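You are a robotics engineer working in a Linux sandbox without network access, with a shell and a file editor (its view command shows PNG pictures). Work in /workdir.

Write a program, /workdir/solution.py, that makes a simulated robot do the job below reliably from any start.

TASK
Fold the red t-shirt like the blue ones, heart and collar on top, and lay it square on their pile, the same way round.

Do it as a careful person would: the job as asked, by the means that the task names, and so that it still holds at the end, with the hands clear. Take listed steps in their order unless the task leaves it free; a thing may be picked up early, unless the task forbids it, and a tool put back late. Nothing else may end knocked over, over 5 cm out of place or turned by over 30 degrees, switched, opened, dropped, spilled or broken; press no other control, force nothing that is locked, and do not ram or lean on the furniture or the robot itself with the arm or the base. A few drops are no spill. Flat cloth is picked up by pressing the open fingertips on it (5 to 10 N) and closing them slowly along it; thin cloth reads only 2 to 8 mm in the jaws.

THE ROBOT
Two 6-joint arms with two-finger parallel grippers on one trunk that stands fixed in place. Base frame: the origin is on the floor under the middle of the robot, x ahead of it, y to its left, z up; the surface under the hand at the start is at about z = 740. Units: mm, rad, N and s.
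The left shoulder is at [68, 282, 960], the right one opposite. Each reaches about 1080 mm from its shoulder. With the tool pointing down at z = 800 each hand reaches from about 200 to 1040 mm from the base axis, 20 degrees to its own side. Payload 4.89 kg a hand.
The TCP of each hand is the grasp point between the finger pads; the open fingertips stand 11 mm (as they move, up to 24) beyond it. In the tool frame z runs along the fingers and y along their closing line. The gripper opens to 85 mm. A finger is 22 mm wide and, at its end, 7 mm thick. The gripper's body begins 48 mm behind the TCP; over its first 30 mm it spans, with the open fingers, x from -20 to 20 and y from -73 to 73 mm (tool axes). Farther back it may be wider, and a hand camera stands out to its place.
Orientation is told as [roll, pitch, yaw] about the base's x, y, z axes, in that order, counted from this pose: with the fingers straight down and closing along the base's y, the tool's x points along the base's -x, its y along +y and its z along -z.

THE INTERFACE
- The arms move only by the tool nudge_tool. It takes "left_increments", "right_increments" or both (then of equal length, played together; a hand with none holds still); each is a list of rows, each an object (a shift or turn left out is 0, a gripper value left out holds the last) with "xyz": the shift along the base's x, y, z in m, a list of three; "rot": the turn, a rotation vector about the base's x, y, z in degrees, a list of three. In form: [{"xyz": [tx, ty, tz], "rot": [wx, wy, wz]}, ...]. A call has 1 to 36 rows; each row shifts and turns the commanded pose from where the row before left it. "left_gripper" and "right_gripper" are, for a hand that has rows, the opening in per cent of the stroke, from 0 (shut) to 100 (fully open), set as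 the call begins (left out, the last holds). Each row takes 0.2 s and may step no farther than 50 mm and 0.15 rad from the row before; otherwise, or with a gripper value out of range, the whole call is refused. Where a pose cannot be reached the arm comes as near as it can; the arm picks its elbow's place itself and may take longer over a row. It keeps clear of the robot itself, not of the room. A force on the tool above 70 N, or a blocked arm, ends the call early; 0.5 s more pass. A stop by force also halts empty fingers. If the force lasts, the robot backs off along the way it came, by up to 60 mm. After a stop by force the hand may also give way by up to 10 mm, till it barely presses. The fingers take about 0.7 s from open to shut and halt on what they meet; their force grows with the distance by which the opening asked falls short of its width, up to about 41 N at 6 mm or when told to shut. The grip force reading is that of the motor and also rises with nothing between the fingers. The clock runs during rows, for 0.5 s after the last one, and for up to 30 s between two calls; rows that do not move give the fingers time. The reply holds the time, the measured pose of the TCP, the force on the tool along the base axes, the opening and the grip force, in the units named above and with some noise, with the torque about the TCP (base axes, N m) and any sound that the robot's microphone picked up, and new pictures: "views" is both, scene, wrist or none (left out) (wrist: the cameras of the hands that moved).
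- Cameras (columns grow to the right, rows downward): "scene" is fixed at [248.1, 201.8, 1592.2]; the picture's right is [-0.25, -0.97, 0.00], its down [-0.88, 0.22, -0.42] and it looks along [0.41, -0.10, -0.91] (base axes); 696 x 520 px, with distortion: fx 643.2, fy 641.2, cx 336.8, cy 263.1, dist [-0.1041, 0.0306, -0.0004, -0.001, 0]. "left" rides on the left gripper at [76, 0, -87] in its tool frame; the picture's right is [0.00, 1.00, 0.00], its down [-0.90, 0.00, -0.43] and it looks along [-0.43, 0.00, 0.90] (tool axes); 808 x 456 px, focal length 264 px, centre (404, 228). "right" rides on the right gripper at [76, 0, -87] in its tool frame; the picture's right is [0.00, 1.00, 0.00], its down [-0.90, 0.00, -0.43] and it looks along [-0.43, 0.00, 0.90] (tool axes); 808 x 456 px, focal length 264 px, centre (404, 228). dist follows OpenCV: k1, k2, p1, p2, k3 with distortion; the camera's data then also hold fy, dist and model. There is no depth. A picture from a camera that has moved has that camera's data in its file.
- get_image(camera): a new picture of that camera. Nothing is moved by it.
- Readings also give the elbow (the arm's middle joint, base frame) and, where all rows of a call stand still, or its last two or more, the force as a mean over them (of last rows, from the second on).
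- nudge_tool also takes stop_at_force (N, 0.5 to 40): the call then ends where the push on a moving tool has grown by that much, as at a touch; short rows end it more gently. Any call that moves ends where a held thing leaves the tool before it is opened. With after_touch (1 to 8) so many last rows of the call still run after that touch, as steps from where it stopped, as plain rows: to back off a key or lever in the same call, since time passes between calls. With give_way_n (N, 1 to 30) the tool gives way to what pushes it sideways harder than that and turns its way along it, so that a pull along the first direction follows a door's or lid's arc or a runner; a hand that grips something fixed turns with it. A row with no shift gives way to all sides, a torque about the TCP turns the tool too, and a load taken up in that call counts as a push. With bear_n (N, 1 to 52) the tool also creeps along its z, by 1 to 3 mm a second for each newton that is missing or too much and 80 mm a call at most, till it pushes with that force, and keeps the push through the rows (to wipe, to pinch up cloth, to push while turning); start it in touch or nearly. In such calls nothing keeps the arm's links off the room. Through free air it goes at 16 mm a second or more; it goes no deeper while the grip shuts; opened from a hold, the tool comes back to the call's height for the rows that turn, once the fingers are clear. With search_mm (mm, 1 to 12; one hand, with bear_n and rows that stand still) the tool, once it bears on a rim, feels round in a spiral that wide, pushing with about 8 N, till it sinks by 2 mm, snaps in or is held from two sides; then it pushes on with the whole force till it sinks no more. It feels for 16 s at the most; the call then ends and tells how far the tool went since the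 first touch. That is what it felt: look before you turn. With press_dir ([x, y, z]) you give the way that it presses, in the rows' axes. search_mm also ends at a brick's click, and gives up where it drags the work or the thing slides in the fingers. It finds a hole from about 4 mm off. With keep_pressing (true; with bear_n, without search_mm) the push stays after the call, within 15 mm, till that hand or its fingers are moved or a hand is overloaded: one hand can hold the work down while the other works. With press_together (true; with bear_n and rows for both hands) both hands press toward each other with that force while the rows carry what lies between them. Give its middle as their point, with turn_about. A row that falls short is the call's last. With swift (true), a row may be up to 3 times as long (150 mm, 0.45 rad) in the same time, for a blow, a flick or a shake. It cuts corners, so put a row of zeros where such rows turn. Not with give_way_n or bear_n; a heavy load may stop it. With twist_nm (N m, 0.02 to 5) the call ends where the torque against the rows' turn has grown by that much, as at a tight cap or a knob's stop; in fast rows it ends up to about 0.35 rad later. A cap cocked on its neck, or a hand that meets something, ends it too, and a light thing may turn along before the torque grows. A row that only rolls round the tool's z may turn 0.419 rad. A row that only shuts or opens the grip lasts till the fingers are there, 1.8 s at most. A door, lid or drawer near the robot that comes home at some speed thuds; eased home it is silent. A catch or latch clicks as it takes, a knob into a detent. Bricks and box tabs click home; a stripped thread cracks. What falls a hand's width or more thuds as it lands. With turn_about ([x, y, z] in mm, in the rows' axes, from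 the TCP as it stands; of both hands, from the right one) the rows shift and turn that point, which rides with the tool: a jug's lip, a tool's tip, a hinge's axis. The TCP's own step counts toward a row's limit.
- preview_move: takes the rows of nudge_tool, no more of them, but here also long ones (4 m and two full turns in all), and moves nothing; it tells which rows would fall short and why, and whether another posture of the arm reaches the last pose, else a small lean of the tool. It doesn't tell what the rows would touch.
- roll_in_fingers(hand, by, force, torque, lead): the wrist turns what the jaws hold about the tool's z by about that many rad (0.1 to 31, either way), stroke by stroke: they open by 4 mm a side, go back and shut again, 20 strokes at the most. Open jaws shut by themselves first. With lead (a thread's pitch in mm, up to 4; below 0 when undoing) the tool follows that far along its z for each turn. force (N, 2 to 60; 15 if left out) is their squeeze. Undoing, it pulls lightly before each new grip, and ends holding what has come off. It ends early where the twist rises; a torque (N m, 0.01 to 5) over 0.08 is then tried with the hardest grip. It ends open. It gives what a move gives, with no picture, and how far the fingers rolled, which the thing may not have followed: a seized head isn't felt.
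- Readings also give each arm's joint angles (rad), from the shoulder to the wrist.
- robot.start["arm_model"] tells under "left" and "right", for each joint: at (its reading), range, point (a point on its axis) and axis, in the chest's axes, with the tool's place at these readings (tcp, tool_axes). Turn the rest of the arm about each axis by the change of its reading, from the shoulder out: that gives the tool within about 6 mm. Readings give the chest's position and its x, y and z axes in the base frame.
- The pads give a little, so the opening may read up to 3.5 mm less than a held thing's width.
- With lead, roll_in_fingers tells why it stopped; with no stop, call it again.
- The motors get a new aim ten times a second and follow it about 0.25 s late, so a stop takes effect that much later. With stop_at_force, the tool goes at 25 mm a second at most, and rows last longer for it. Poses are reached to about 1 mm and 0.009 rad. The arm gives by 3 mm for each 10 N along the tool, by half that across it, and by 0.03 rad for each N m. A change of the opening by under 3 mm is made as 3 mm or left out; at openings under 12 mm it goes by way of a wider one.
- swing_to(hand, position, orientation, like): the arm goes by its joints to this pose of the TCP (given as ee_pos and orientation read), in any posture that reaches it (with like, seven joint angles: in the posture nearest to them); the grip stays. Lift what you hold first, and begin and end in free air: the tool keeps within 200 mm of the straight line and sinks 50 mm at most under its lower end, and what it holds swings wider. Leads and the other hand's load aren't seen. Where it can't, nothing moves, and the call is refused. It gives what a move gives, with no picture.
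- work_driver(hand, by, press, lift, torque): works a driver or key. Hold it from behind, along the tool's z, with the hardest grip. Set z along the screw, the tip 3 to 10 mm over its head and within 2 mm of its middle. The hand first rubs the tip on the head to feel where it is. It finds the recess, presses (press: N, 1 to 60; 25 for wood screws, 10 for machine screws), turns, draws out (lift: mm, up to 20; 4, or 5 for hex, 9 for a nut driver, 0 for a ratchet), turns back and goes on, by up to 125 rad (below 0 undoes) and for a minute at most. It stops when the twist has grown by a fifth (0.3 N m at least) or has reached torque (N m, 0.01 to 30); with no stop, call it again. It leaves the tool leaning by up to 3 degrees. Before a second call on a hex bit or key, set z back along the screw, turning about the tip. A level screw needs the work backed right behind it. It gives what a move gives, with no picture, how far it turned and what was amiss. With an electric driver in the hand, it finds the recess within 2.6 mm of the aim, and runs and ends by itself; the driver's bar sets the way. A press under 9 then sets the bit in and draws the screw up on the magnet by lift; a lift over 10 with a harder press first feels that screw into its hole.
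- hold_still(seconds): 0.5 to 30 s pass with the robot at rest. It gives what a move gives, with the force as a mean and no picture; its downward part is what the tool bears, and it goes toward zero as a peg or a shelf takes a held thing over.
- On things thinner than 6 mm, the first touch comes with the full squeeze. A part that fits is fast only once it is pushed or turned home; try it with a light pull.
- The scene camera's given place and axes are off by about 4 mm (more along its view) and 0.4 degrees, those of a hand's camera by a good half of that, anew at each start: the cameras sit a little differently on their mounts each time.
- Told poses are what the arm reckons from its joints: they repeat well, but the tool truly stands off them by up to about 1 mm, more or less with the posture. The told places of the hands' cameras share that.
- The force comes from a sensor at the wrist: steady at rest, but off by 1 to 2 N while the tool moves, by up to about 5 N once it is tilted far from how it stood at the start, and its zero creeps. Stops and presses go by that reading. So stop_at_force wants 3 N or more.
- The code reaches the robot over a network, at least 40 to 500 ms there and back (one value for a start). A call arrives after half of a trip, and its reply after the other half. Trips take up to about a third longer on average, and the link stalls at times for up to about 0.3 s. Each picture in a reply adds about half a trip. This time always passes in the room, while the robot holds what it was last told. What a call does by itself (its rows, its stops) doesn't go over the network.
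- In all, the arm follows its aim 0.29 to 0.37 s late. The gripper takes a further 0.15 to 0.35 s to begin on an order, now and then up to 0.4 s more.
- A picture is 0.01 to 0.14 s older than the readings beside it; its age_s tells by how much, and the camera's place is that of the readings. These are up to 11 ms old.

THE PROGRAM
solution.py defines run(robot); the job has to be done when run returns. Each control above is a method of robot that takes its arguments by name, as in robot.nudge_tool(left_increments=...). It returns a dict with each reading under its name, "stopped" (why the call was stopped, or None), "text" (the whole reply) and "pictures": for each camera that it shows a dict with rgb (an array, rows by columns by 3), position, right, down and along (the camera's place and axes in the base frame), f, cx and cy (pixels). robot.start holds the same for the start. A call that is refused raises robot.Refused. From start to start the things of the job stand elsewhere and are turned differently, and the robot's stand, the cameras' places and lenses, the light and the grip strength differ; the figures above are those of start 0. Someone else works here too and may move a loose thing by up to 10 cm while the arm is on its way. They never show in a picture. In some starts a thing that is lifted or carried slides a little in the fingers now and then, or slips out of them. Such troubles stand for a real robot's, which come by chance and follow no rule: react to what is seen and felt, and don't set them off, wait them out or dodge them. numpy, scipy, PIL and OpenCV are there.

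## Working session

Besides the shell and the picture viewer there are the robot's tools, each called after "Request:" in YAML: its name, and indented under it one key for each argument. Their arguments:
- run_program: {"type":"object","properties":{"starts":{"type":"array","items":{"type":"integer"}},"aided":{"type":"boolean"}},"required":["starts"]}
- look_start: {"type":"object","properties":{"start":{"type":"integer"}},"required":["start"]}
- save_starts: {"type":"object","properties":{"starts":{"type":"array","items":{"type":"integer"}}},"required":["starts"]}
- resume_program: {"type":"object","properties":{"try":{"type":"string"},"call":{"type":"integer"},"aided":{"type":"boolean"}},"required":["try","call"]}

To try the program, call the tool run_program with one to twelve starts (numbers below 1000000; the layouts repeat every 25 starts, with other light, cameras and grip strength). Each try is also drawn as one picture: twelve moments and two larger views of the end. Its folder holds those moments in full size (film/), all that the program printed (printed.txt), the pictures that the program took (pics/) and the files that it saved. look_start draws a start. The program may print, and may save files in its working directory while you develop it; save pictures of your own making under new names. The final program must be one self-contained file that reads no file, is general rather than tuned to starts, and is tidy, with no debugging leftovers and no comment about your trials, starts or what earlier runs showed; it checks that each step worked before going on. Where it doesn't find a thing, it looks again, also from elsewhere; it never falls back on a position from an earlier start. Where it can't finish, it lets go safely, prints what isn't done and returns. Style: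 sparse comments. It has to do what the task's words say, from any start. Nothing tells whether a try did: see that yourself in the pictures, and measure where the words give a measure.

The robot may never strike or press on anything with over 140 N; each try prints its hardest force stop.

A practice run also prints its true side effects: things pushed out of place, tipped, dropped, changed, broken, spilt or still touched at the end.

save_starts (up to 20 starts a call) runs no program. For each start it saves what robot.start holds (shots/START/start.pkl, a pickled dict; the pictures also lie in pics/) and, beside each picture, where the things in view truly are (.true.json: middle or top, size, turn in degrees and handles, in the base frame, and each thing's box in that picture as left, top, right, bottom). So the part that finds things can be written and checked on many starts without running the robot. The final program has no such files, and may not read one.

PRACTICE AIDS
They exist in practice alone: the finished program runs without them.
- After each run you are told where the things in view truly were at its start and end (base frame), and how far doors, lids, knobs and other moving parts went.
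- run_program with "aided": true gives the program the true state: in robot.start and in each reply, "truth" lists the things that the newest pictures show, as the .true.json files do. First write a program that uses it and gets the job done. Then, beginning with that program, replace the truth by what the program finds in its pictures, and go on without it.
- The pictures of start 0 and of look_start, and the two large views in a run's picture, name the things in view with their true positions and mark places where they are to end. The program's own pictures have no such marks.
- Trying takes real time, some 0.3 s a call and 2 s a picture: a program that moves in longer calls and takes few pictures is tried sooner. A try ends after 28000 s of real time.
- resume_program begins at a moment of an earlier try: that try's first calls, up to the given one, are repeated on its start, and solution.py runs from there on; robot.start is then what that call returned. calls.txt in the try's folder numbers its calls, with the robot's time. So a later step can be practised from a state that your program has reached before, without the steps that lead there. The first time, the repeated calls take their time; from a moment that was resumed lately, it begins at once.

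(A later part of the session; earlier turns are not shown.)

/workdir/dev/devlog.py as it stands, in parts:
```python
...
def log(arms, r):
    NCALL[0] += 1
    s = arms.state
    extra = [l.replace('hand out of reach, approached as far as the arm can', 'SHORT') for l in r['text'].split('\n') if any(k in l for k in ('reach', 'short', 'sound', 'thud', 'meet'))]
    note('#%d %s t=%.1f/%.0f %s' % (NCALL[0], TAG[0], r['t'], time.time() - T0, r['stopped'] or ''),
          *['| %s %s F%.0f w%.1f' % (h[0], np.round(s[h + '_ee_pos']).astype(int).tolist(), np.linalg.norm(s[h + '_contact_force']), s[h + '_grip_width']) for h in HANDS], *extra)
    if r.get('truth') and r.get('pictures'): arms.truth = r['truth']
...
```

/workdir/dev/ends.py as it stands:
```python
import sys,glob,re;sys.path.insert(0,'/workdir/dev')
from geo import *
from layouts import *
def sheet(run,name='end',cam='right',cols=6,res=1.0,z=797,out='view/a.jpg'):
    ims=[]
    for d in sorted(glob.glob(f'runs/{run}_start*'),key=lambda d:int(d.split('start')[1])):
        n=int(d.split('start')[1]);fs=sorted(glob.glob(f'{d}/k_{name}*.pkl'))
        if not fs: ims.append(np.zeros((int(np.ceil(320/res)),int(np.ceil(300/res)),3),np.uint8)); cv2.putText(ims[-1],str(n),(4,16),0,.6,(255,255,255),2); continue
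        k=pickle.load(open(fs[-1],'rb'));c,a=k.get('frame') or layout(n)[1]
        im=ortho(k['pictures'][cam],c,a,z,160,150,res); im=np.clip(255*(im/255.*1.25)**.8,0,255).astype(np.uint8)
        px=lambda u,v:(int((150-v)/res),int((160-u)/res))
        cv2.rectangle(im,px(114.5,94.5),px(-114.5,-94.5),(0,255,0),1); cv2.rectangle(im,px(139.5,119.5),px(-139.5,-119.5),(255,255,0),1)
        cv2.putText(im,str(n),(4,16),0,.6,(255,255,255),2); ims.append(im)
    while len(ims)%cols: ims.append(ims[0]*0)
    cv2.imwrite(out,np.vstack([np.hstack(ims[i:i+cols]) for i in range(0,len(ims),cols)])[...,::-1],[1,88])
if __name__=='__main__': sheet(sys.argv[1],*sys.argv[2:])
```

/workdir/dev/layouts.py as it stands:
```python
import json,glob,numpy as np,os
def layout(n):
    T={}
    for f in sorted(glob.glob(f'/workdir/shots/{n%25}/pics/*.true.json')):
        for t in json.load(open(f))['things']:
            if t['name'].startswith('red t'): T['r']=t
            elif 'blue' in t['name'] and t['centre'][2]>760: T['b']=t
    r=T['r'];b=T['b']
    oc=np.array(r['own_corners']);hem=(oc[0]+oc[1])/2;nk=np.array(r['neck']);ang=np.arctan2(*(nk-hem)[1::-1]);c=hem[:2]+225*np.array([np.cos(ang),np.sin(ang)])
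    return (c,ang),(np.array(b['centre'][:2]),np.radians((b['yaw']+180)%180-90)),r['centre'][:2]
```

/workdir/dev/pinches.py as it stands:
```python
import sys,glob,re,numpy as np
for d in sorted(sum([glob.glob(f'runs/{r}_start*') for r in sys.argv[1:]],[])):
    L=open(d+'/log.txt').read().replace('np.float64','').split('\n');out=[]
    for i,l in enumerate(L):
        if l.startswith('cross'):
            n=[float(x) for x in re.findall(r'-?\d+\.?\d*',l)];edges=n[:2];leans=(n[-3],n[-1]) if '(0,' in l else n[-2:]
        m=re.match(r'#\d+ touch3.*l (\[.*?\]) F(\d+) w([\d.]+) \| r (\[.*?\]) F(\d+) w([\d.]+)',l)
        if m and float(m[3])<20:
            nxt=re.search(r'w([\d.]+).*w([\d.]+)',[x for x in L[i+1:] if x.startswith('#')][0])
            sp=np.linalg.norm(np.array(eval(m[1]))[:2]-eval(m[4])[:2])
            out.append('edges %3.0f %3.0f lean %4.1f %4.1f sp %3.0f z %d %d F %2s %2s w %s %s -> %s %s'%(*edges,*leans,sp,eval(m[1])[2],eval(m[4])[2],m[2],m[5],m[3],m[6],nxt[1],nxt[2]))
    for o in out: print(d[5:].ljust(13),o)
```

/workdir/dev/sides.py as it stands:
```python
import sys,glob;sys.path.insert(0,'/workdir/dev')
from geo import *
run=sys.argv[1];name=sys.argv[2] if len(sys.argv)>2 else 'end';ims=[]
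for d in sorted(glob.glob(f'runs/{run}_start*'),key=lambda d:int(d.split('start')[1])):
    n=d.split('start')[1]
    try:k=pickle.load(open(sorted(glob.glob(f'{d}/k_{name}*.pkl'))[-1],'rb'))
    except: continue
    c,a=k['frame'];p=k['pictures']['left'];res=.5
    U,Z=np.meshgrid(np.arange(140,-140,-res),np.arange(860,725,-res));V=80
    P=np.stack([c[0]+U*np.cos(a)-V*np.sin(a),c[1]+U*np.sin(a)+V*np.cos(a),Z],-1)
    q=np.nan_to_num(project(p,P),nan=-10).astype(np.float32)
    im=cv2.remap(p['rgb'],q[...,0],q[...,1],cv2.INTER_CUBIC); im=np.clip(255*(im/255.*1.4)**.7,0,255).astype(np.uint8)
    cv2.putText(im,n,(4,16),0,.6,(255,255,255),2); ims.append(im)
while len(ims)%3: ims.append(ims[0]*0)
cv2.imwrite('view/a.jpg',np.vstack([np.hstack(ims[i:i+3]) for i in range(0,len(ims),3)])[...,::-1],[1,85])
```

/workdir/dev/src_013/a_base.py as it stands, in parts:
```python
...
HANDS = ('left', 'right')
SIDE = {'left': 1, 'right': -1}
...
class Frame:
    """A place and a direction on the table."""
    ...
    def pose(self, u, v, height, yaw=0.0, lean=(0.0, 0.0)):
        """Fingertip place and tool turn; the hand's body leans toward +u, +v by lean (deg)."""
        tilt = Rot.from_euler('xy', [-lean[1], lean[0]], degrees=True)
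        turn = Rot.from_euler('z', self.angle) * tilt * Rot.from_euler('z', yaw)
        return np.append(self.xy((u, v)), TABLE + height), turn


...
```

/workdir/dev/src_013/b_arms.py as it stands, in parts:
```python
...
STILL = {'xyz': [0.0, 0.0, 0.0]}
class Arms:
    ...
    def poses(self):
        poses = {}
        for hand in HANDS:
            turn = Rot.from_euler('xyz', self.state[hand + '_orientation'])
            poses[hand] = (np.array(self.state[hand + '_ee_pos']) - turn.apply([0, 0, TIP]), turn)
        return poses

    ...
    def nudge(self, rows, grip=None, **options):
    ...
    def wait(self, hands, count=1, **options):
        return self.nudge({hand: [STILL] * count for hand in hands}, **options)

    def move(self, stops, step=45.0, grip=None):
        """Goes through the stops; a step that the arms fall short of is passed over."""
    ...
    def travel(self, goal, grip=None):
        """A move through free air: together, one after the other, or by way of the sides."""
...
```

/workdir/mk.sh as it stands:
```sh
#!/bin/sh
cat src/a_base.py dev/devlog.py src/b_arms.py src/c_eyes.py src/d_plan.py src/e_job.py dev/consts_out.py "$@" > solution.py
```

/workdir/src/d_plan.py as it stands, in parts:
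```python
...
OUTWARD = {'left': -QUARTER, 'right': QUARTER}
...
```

```bash
cd /workdir && python dev/ends.py 014 final && cp view/a.jpg view/b.jpg && python dev/sides.py 014 final && python dev/pinches.py 014; grep -h -E "RESULT" runs/014_*/log.txt | cut -c8-200
```

```text
014_start102  edges  83 -87 lean 23.5 16.0 sp  91 z 770 770 F 12 17 w 6.8 6.8 -> 6.8 6.8
014_start103  edges  82 -84 lean 26.0 16.0 sp  87 z 770 770 F  9 16 w 7.2 7.2 -> 6.9 7.2
014_start104  edges  86 -85 lean 23.5 16.0 sp  90 z 768 769 F 30 38 w 5.6 6.1 -> 5.6 5.6
014_start106  edges  83 -81 lean 26.0 16.0 sp  87 z 769 769 F 14 19 w 6.1 7.2 -> 5.7 7.2
014_start107  edges  84 -96 lean 23.5 16.0 sp  96 z 770 769 F  8 12 w 6.8 6.8 -> 6.5 6.8
014_start110  edges  89 -86 lean 23.5 16.0 sp  93 z 771 769 F 10 13 w 7.2 7.2 -> 6.8 6.8
014_start115  edges  83 -82 lean 26.0 16.0 sp  86 z 770 769 F 10 17 w 6.1 7.7 -> 6.1 7.2
014_start116  edges  85 -88 lean 23.5 16.0 sp  91 z 770 770 F  9 11 w 7.6 7.1 -> 7.6 7.1
014_start118  edges  85 -92 lean 23.5 16.0 sp  94 z 770 769 F  9 12 w 6.9 6.9 -> 6.9 6.3
014_start119  edges  92 -86 lean 23.5 16.0 sp  94 z 770 769 F  9 15 w 7.1 8.1 -> 7.1 7.1
014_start120  edges  85 -89 lean 23.5 16.0 sp  92 z 769 770 F  9 14 w 6.8 7.2 -> 6.5 6.8
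014_start121  edges  87 -94 lean 21.0 16.0 sp  98 z 770 769 F  8 15 w 5.7 6.1 -> 5.7 6.1
2 {'t': (21, 16)} near [-108, -77] [-105, 80] far [87, -85] [87, 97] neck [91, 3] hem [[92, 33], [66, -17]] sleeves [[14, 68], [38, -46]] top 822.0
3 {} near [-113, -80] [-113, 81] far [87, -88] [80, 98] neck [92, -1] hem [[82, 31], [82, -26]] sleeves [[23, 62], [38, -25]] top 816.0
4 {} near [-109, -79] [-109, 81] far [89, -91] [84, 99] neck [96, 2] hem [[90, 44], [96, -45]] sleeves [[36, 58], [22, 1]] top 819.0
6 {'t': (21, 16)} near [-111, -78] [-104, 82] far [94, -77] [98, 84] neck [92, -1] hem [[104, 51], [55, -16]] sleeves [[18, 71], [14, -39]] top 819.0
7 {} near [-110, -85] [-111, 86] far [89, -86] [94, 81] neck [95, 2] hem [[79, 13], [83, -39]] sleeves [[12, 62], [-2, 42]] top 817.0
10 {'t': (21, 16)} near [-103, -88] [-106, 83] far [97, -90] [94, 87] neck [101, -3] hem [[89, 31], [94, -40]] sleeves [[19, 52], [9, 47]] top 817.0
15 {} near [-105, -84] [-109, 78] far [98, -80] [80, 99] neck [97, 14] hem [[90, 42], [84, -20]] sleeves [[34, 66], [30, -8]] top 817.0
16 {'t': (21, 16)} near [-105, -84] [-109, 86] far [90, -83] [87, 94] neck [94, 4] hem [[87, 30], [84, -20]] sleeves [[16, 67], [13, 9]] top 818.0
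18 {'t': (21, 16)} near [-107, -84] [-109, 86] far [92, -88] [95, 89] neck [91, -6] hem [[73, 24], [87, -51]] sleeves [[43, 26], [29, 2]] top 822.0
19 {} near [-112, -80] [-106, 89] far [88, -90] [91, 84] neck [88, -4] hem [[69, 23], [86, -36]] sleeves [[23, 47], [17, -5]] top 824.0
20 {'t': (21, 16)} near [-111, -86] [-105, 85] far [84, -95] [98, 81] neck [93, 0] hem [[84, 12], [87, -53]] sleeves [[22, 51], [-5, -9]] top 817.0
21 {} near [-102, -91] [-100, 86] far [93, -96] [94, 88] neck [98, -10] hem [[91, 36], [89, -35]] sleeves [[30, 50], [22, -3]] top 816.0
```

View /workdir/view/b.jpg

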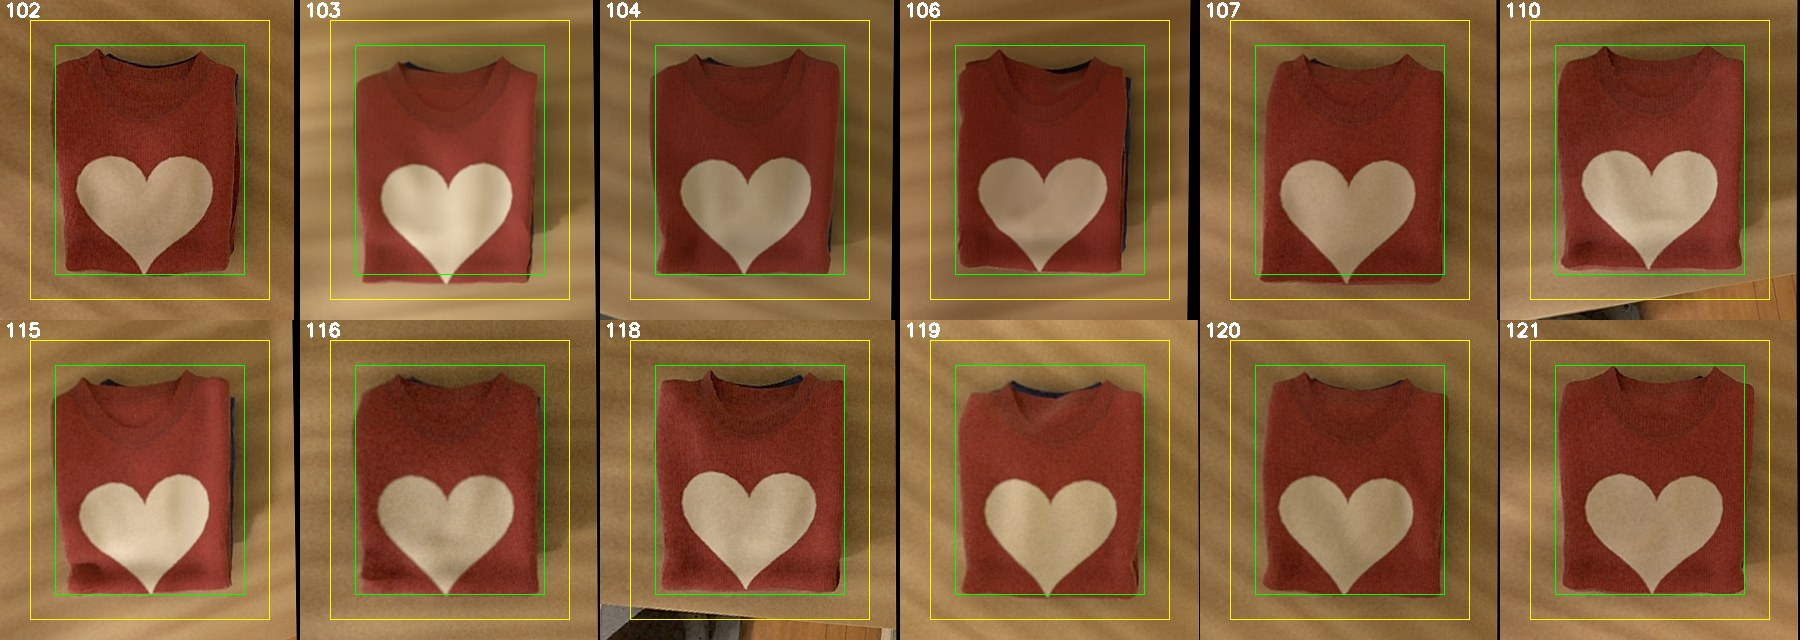

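View /workdir/view/a.jpg

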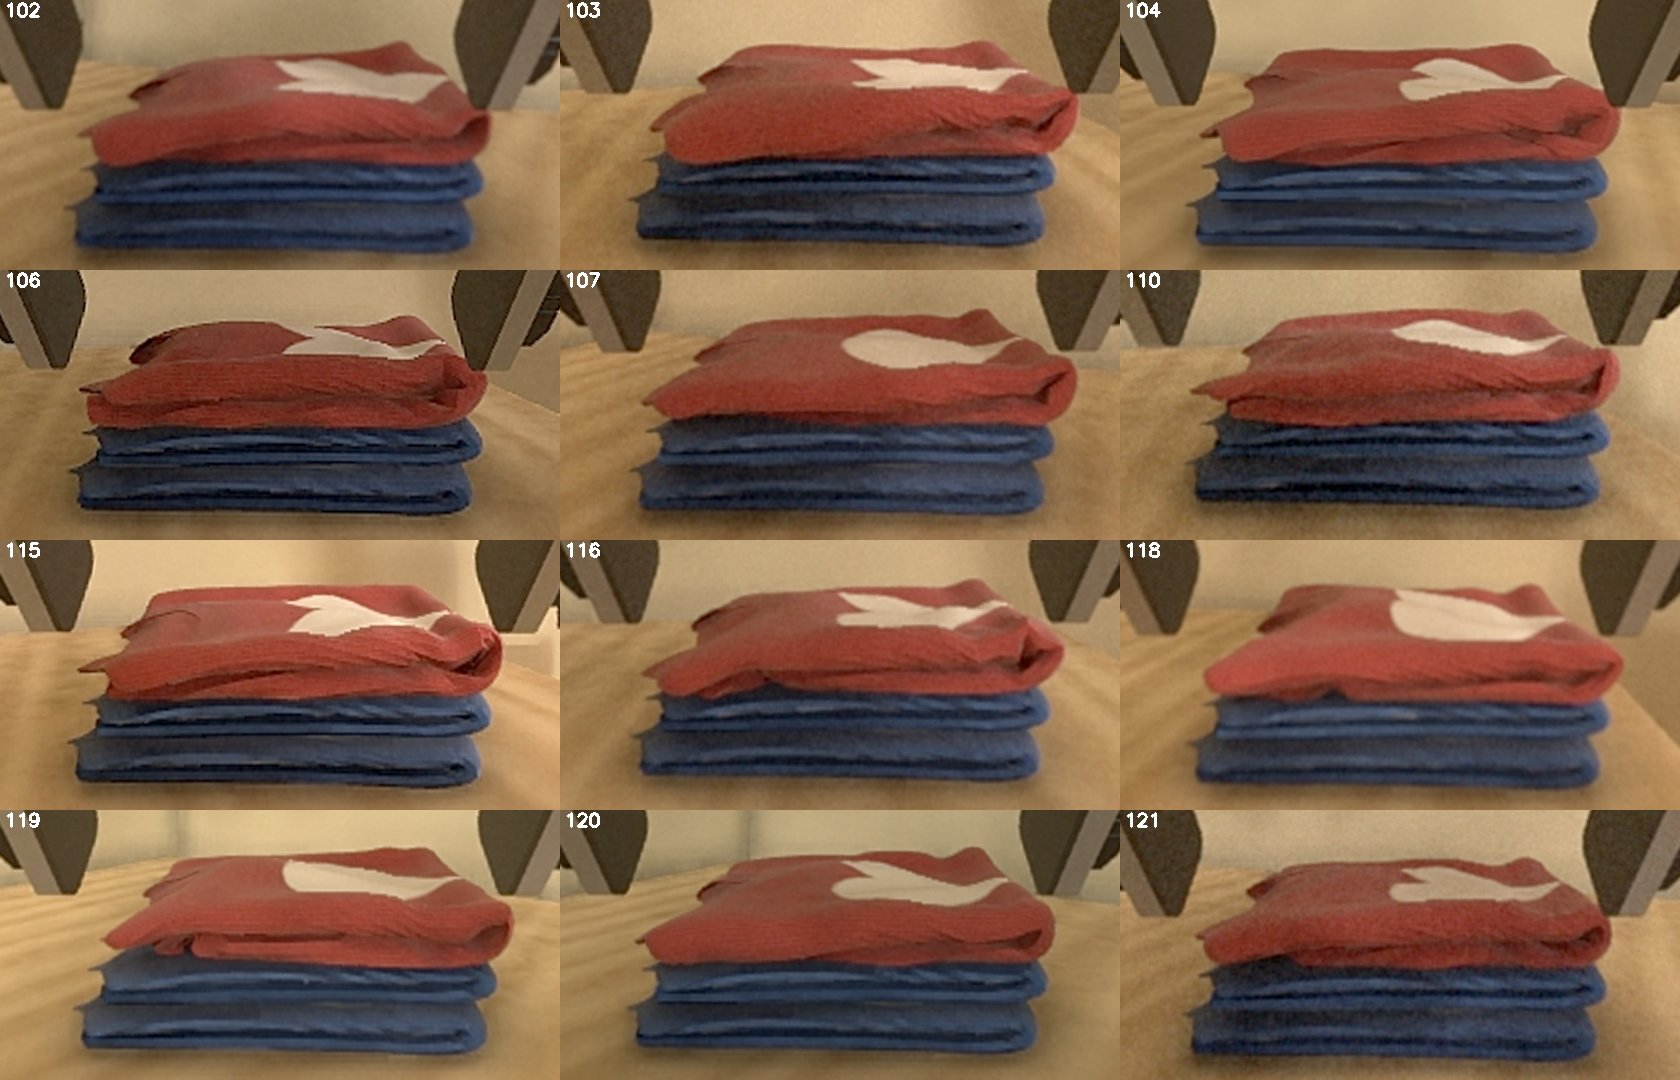

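```bash
cd /workdir && grep -B8 -A14 -m1 "letgo" runs/014_start102/log.txt | cut -c1-150; echo; grep -E "touch3|touch check" runs/014_start104/log.txt | cut -c1-150; grep -h "touch check" runs/01[234]_*/log.txt | awk '{print $3,$4,$5}' | sort -n | tail -8;  grep -h "touch check" runs/01[234]_*/log.txt | awk '{print $5,$3,$4}' | sort -n | head -8; sed -n 28,36p runs/014_start104/calls.txt | cut -c1-200
```

```text
#25 pile t=77.1/560  | l [560, 260, 1005] F1 w37.9 | r [565, -327, 1053] F2 w38.9
#26 pile t=78.3/564  | l [560, 260, 1004] F1 w37.9 | r [565, -327, 1053] F2 w38.9
pile (581, -350) at 27.0 deg [0.99, 1.0, 0.0]
shift [0.0, 0.0]
#27 touch3 t=83.1/570  | l [571, 222, 851] F1 w54.0 | r [590, 116, 853] F1 w54.0
#28 touch3 t=84.8/576  | l [573, 213, 775] F10 w54.0 | r [589, 126, 775] F10 w54.0
#29 touch3 t=86.2/591  | l [573, 213, 775] F10 w54.0 | r [589, 126, 775] F11 w54.0
touch check 4.8 [0.56, 0.53, 0.0]
#30 letgo t=92.9/664  | l [572, 213, 774] F10 w37.9 | r [590, 126, 775] F11 w37.9
#31 letgo t=95.0/680  | l [573, 214, 912] F11 w37.9 | r [590, 126, 913] F11 w37.9
#32 shirt t=96.9/682  | l [571, 275, 1023] F2 w37.9 | r [610, 54, 1025] F1 w37.9
#33 shirt t=98.2/685  | l [571, 276, 1024] F2 w37.9 | r [610, 54, 1026] F1 w37.9
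state [8, 11] (591, 165) at 10.4 deg [0.99, 1.0, 0.0]
cross {'left': np.float64(82.62972546215414), 'right': np.float64(-86.80184773995568)} {'left': np.float64(23.5), 'right': np.float64(16.0)}
#34 pile t=102.8/690  | l [560, 260, 1004] F2 w37.9 | r [570, -327, 1054] F1 w37.9
#35 pile t=105.0/694  | l [560, 260, 1004] F2 w37.9 | r [569, -327, 1054] F1 w37.9
pile (581, -350) at 27.0 deg [0.99, 1.0, 0.0]
shift [0.0, 0.0]
#36 touch3 t=109.1/699  | l [570, 221, 852] F1 w54.0 | r [590, 115, 852] F1 w54.0
#37 touch3 t=110.8/703  | l [573, 213, 776] F13 w54.0 | r [590, 124, 776] F13 w54.0
#38 touch3 t=112.1/717  | l [572, 214, 776] F13 w54.0 | r [590, 124, 775] F13 w54.0
touch check 4.87 [0.58, 0.49, 0.0]
#39 touch3 t=114.8/747  | l [573, 210, 767] F15 w54.0 | r [591, 122, 766] F13 w54.4

touch check 2.37 [0.5, 1.0, 640.0]
touch check 7.54 [0.47, 1.0, 192.0]
#27 touch3 t=69.2/546  | l [607, 81, 852] F1 w53.6 | r [654, -20, 854] F1 w53.6
#28 touch3 t=70.6/552  | l [613, 73, 776] F11 w53.6 | r [651, -11, 776] F11 w53.6
#29 touch3 t=71.6/562  | l [612, 73, 775] F10 w53.6 | r [651, -11, 775] F10 w53.6
touch check 3.24 [0.69, 0.96, 0.0]
#30 touch3 t=73.5/585  | l [614, 69, 766] F14 w54.1 | r [652, -14, 766] F11 w54.1
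#31 touch3 t=75.3/616  | l [614, 69, 766] F13 w54.1 | r [652, -14, 765] F14 w54.4
#32 touch3 t=78.5/681  | l [615, 68, 768] F30 w5.6 | r [653, -14, 769] F38 w6.1
12.63 [0.48, 1.0,
12.65 [0.46, 0.99,
13.26 [0.45, 1.0,
14.17 [0.53, 0.99,
14.21 [0.46, 0.93,
16.68 [0.51, 1.0,
17.71 [0.56, 0.92,
23.06 [0.51, 0.97,
0.49, 4.87 [0.58,
0.53, 4.8 [0.56,
0.84, 2.83 [0.53,
0.84, 3.97 [0.58,
0.86, 10.73 [0.49,
0.87, 2.69 [0.53,
0.87, 6.65 [0.65,
0.88, 3.17 [0.62,
28 70.6 s nudge_tool
29 71.6 s nudge_tool
30 73.5 s nudge_tool
31 75.3 s nudge_tool
32 78.5 s nudge_tool
33 79.7 s nudge_tool
34 81.4 s nudge_tool
35 83.4 s nudge_tool
36 87.8 s nudge_tool
```

```bash
cd /workdir && python - <<'EOF'
import glob,re,numpy as np
rows=[]
for f in sorted(glob.glob('runs/01[234]_*/log.txt')):
    L=[l for l in open(f) if l.startswith('#')]
    prev=None
    for l in L:
        m=re.match(r'#(\d+) (\w+) t=([\d.]+)/\d+ (.*?)\| l \[(.*?)\] F(\d+) w([\d.]+) \| r \[(.*?)\] F(\d+) w([\d.]+)',l)
        cur=(m[2],float(m[3]),int(m[6]),float(m[7]),int(m[9]),float(m[10]))
        if prev and cur[0].startswith('touch') and prev[3]>20 and cur[3]<12: rows.append((f[5:17],cur[0],round(cur[1]-prev[1],1),cur[2],cur[4],cur[3],cur[5]))
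        prev=cur
for t in ('touch1','touch2','touch3'):
    R=np.array([r[2:] for r in rows if r[1]==t]);print(t,len(R),'dur',np.percentile(R[:,0],[0,10,50,100]),'F',np.percentile(R[:,1:3],[0,50,90,100]),'w',np.percentile(R[:,3:],[0,5,50,100]))
print([r for r in rows if max(r[3:5])>19])
EOF
python dev/kinds.py 014_start102:touch3_029:left 014_start102:touch3_029:right 2>&1 | tail -3; sed -n 1,12p dev/kinds.py
```

```text
touch1 36 dur [1.9  2.8  6.05 6.5 ] F [5. 7. 8. 9.] w [3.1 3.5 3.9 5.8]
touch2 36 dur [1.9 3.1 6.1 6.5] F [5. 7. 8. 9.] w [2.9  3.1  3.85 6.8 ]
touch3 36 dur [2.7 2.9 3.7 6.5] F [ 8.  12.  16.9 38. ] w [5.2 6.  6.8 8.1]
[('014_start104', 'touch3', 3.2, 30, 38, 5.6, 6.1)]
import sys,glob,pickle
exec(open('src/a_base.py').read()+open('src/c_eyes.py').read())
pal=np.array([[0,0,0],[90,140,60],[255,0,0],[0,80,255],[255,255,255]],np.uint8);rows=[]
for a in sys.argv[1:]:
    d,name,h=a.split(':');k=pickle.load(open(sorted(glob.glob(f'runs/{d}/k_{name}*.pkl'))[-1],'rb'));v=View(k['pictures'][h])
    rows.append(cv2.resize(np.hstack([k['pictures'][h]['rgb'][...,:3],pal[v.kinds]]),(1212,342)))
cv2.imwrite('view/a.jpg',np.vstack(rows)[...,::-1],[1,85])
```

View /workdir/view/a.jpg

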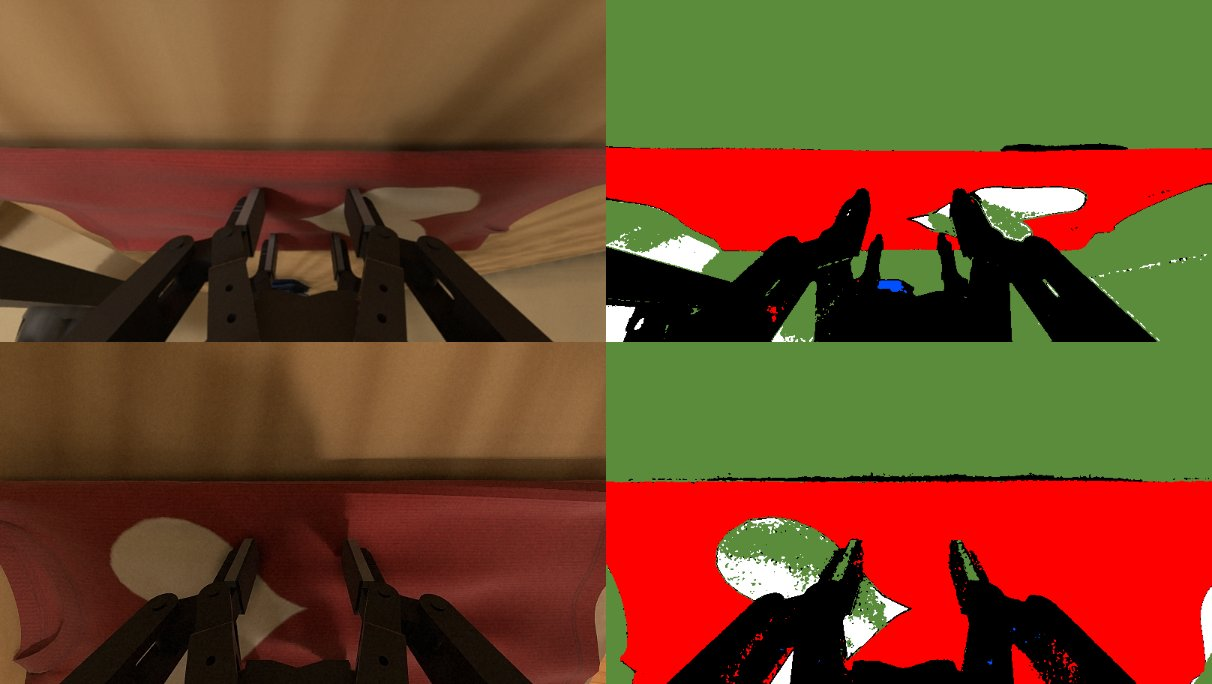

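```bash
cd /workdir && python - <<'EOF'
import glob,re,numpy as np
rows=[]
for f in sorted(glob.glob('runs/01[234]_*/log.txt')):
    T=open(f).read();L=[l for l in T.split('\n') if l.startswith('#')]
    P=[]
    for l in L:
        m=re.match(r'#(\d+) (\w+) t=([\d.]+)/\d+ (.*?)\| l \[(.*?)\] F(\d+) w([\d.]+) \| r \[(.*?)\] F(\d+) w([\d.]+)',l)
        P.append((m[2],np.array(eval(m[5])),int(m[6]),np.array(eval(m[8])),int(m[9])))
    i=[k for k,p in enumerate(P) if p[0]=='touch3'];h=[k for k,p in enumerate(P) if p[0]=='hang'];o=[k for k,p in enumerate(P) if p[0]=='over']
    le=re.findall(r"float64\(([-\d.]+)\)",[l for l in T.split('\n') if l.startswith('cross')][-1])
    p=P[i[2]]
    rows.append((round(np.linalg.norm(p[1]-p[3])),f[5:17],le[2:],(p[2],p[4]),[(P[k][2],P[k][4]) for k in h+o[-1:]]))
for r in sorted(rows): print(*r)
EOF
```

```text
87 014_start115 ['26.0', '16.0'] (12, 12) [(23, 24), (1, 1), (2, 1), (2, 1)]
88 014_start102 ['23.5', '16.0'] (10, 11) [(25, 25), (1, 1), (2, 2), (1, 3)]
88 014_start103 ['26.0', '16.0'] (9, 9) [(18, 19), (2, 1), (4, 1), (4, 2)]
88 014_start106 ['26.0', '16.0'] (14, 13) [(25, 25), (5, 1), (5, 2), (6, 2)]
89 012_start77/ ['26.0', '16.0'] (9, 9) [(18, 19), (3, 1), (4, 3), (3, 2)]
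89 012_start97/ ['26.0', '16.0'] (7, 7) [(16, 17), (2, 0), (4, 2), (4, 2)]
90 012_start78/ ['23.5', '16.0'] (13, 13) [(24, 24), (1, 1), (1, 2), (1, 1)]
91 012_start91/ ['23.5', '16.0'] (12, 11) [(22, 23), (2, 1), (4, 3), (4, 4)]
91 013_start96/ ['16.0'] (13, 13) [(23, 25), (1, 1), (2, 1), (2, 1)]
92 012_start80/ ['23.5', '16.0'] (9, 10) [(19, 20), (3, 1), (5, 2), (5, 3)]
92 012_start93/ ['23.5', '16.0'] (11, 11) [(18, 19), (1, 1), (3, 3), (3, 3)]
92 013_start81/ ['23.5', '16.0'] (13, 12) [(23, 22), (1, 1), (2, 1), (2, 2)]
92 013_start83/ ['16.0'] (10, 10) [(18, 18), (1, 1), (3, 2), (2, 2)]
92 014_start116 ['23.5', '16.0'] (8, 9) [(16, 17), (3, 1), (4, 2), (3, 1)]
93 012_start75/ ['23.5', '16.0'] (10, 9) [(17, 18), (1, 1), (2, 2), (2, 2)]
93 013_start94/ ['23.5', '16.0'] (9, 10) [(17, 17), (2, 1), (3, 2), (3, 3)]
93 014_start104 ['23.5', '16.0'] (10, 10) [(20, 15), (3, 1), (4, 2), (4, 3)]
94 013_start89/ ['23.5', '16.0'] (4, 5) [(10, 11), (2, 1), (3, 3), (4, 3)]
94 013_start90/ ['23.5', '16.0'] (5, 5) [(11, 10), (2, 2), (3, 3), (1, 3)]
94 014_start110 ['23.5', '16.0'] (9, 7) [(15, 13), (2, 2), (3, 4), (3, 4)]
94 014_start120 ['23.5', '16.0'] (7, 6) [(14, 14), (1, 2), (2, 3), (2, 2)]
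95 012_start87/ ['23.5', '16.0'] (6, 6) [(9, 10), (3, 2), (6, 5), (6, 5)]
95 012_start88/ ['23.5', '16.0'] (8, 5) [(12, 11), (3, 2), (3, 4), (5, 3)]
95 013_start76/ ['11.0', '3.5'] (2, 2) [(4, 5), (5, 3), (6, 4), (8, 4)]
95 013_start84/ ['23.5', '16.0'] (6, 5) [(11, 10), (3, 2), (5, 5), (6, 5)]
95 013_start95/ ['23.5', '16.0'] (4, 4) [(9, 8), (2, 2), (3, 4), (3, 4)]
95 014_start118 ['23.5', '16.0'] (7, 7) [(10, 10), (1, 2), (2, 2), (1, 3)]
95 014_start119 ['23.5', '16.0'] (5, 5) [(9, 8), (0, 1), (2, 2), (1, 2)]
96 012_start85/ ['23.5', '16.0'] (3, 5) [(8, 9), (3, 0), (5, 2), (6, 2)]
96 012_start92/ ['23.5', '16.0'] (3, 3) [(8, 7), (3, 3), (4, 4), (5, 4)]
97 012_start86/ ['23.5', '16.0'] (4, 5) [(9, 10), (2, 2), (3, 2), (3, 3)]
97 013_start79/ ['23.5', '16.0'] (5, 5) [(12, 11), (3, 0), (2, 1), (3, 2)]
97 014_start107 ['23.5', '16.0'] (4, 4) [(7, 8), (4, 3), (4, 3), (4, 4)]
98 013_start99/ ['21.0', '16.0'] (6, 8) [(14, 16), (3, 1), (4, 2), (4, 2)]
98 014_start121 ['21.0', '16.0'] (8, 7) [(13, 13), (1, 1), (1, 2), (1, 2)]
99 013_start82/ ['21.0', '16.0'] (8, 6) [(15, 13), (2, 1), (0, 3), (1, 2)]
```

```bash
cd /workdir && cp -r src dev/src_014 && cat > dev/e9.py <<'EOF'

def run(robot):
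    a=Arms(robot);F=Frame((620,60),0.14)
    def stop(half,L,R,du=0): return {'left':F.pose(du,half,130,OUTWARD['left'],(0,L)),'right':F.pose(-du,-half,130,OUTWARD['right'],(0,R))}
    for L,R,g in [(23.5,16,63),(28.5,16,63),(28.5,16,0),(33.5,16,63),(22,10,63),(12,0,63),(6,-6,63),(0,0,63),(40,0,0)]:
        rel=np.radians(L-R);half=(116-125*rel)/np.cos(np.radians(L+R)/2)/2
        a.travel(stop(half+6,L,R),g);a.move([stop(half+6,L,R)]);a.wait(HANDS,3)
        z={h:(np.array(a.state[h+'_contact_force']),np.array(a.state[h+'_ft_torque'])) for h in HANDS}
        half+=6;out=[]
        for i in range(12):
            d=3.0 if i<2 else 1.0
            half-=d
            if half<20: break
            a.nudge({h:[{'xyz':[*(-SIDE[h]*d*F.axes[1]/1000),0]},STILL,STILL,STILL] for h in HANDS})
            f={h:np.array(a.state[h+'_contact_force'])-z[h][0] for h in HANDS};t={h:np.array(a.state[h+'_ft_torque'])-z[h][1] for h in HANDS}
            n=min(np.linalg.norm(f[h]) for h in HANDS);out.append((round(2*half,1),round(n,1)))
            if n>5: break
        P=a.poses();info=[]
        for h in HANDS:
            ft,tt=P[h][1].inv().apply(f[h]),P[h][1].inv().apply(t[h])
            info.append((h[0],ft.round(1).tolist(),(1000*np.cross(ft,tt)/max(ft@ft,1e-3)).round().tolist()))
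        print(L,R,g,[(float(x),float(y)) for x,y in out[-5:]],info)
        if (L,R)in((23.5,16),(0,0)): a.wait(HANDS,views='both')
        a.move([stop(half+20,L,R)])
EOF
./mk.sh dev/e9.py && echo ok
```

```text
ok
```

Request:
run_program:
  starts: [0]
  aided: true

```text
start 0: the program ran to its end; ended at 179 s after 116 calls; force stops 0; side effects: none; picture: runs/015_start0/film.png
truly, at the start (base frame, mm): red t-shirt middle [652.0, 110.0, 742.0], its own corners (two of the hem, then the upper outer ends) [[443.0, 304.0, 742.0], [402.0, -26.0, 742.0], [735.0, -154.0, 743.0], [797.0, 346.0, 743.0]], the middle of its top edge [853.0, 85.0, 742.0], 100% lying open; folded blue t-shirt middle [472.0, -299.0, 771.0], turned -90.0 degrees; folded blue t-shirt middle [482.0, -296.0, 750.0], turned -92.0 degrees
truly, at the end (base frame, mm): red t-shirt middle [652.0, 110.0, 742.0], its own corners (two of the hem, then the upper outer ends) [[443.0, 304.0, 742.0], [402.0, -26.0, 742.0], [735.0, -154.0, 743.0], [797.0, 346.0, 743.0]], the middle of its top edge [853.0, 85.0, 742.0], 100% lying open; folded blue t-shirt middle [482.0, -296.0, 750.0], turned -92.0 degrees; folded blue t-shirt middle [472.0, -299.0, 771.0], turned -90.0 degrees
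23.5 16 63 [(97.9, 0.5), (95.9, 0.5), (93.9, 1.4), (91.9, 3.2), (89.9, 5.7)] [('l', [-5.5, -0.8, 1.4], [26.0, -10.0, 95.0]), ('r', [-5.9, -0.6, -1.6], [-25.0, -3.0, 94.0])]
28.5 16 63 [(85.9, 0.1), (83.9, 1.7), (81.9, 3.3), (79.9, 4.9), (77.9, 6.8)] [('l', [-5.3, -0.1, 4.3], [62.0, -2.0, 77.0]), ('r', [-6.8, -0.2, -2.6], [-32.0, 2.0, 85.0])]
28.5 16 0 [(87.9, 0.2), (85.9, 0.1), (83.9, 1.8), (81.9, 3.0), (79.9, 5.2)] [('l', [-4.2, 1.9, 2.5], [51.0, 19.0, 72.0]), ('r', [-5.4, 1.9, -1.5], [-21.0, 15.0, 95.0])]
33.5 16 63 [(75.7, 0.5), (73.7, 0.7), (71.7, 2.2), (69.7, 4.2), (67.7, 6.4)] [('l', [-4.6, -0.0, 4.5], [66.0, -3.0, 67.0]), ('r', [-6.1, 0.4, -2.2], [-30.0, 14.0, 87.0])]
22 10 63 [(85.4, 0.2), (83.4, 0.7), (81.4, 2.8), (79.4, 4.1), (77.4, 6.3)] [('l', [-5.6, 1.1, 2.7], [42.0, -1.0, 89.0]), ('r', [-6.8, 0.8, -1.5], [-19.0, 9.0, 94.0])]
12 0 63 [(84.3, 0.2), (82.3, 0.8), (80.3, 2.4), (78.3, 3.1), (76.3, 6.1)] [('l', [-5.9, -0.3, 1.6], [25.0, 9.0, 93.0]), ('r', [-6.3, 0.1, 0.1], [2.0, -2.0, 94.0])]
6 -6 63 [(85.8, 0.6), (83.8, 0.6), (81.8, 2.2), (79.8, 3.6), (77.8, 6.1)] [('l', [-6.0, 0.6, 1.0], [14.0, -5.0, 86.0]), ('r', [-6.5, 0.5, 0.9], [14.0, 12.0, 93.0])]
0 0 63 [(110.0, 0.8), (108.0, 0.4), (106.0, 2.6), (104.0, 4.2), (102.0, 5.9)] [('l', [-5.8, 1.0, 0.5], [5.0, -12.0, 93.0]), ('r', [-5.9, 0.3, 0.4], [7.0, 22.0, 90.0])]
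40 0 0 [] [('l', [-4.2, 1.0, 4.1], [64.0, -11.0, 68.0]), ('r', [-5.9, 0.4, 0.3], [6.0, 21.0, 90.0])]
```

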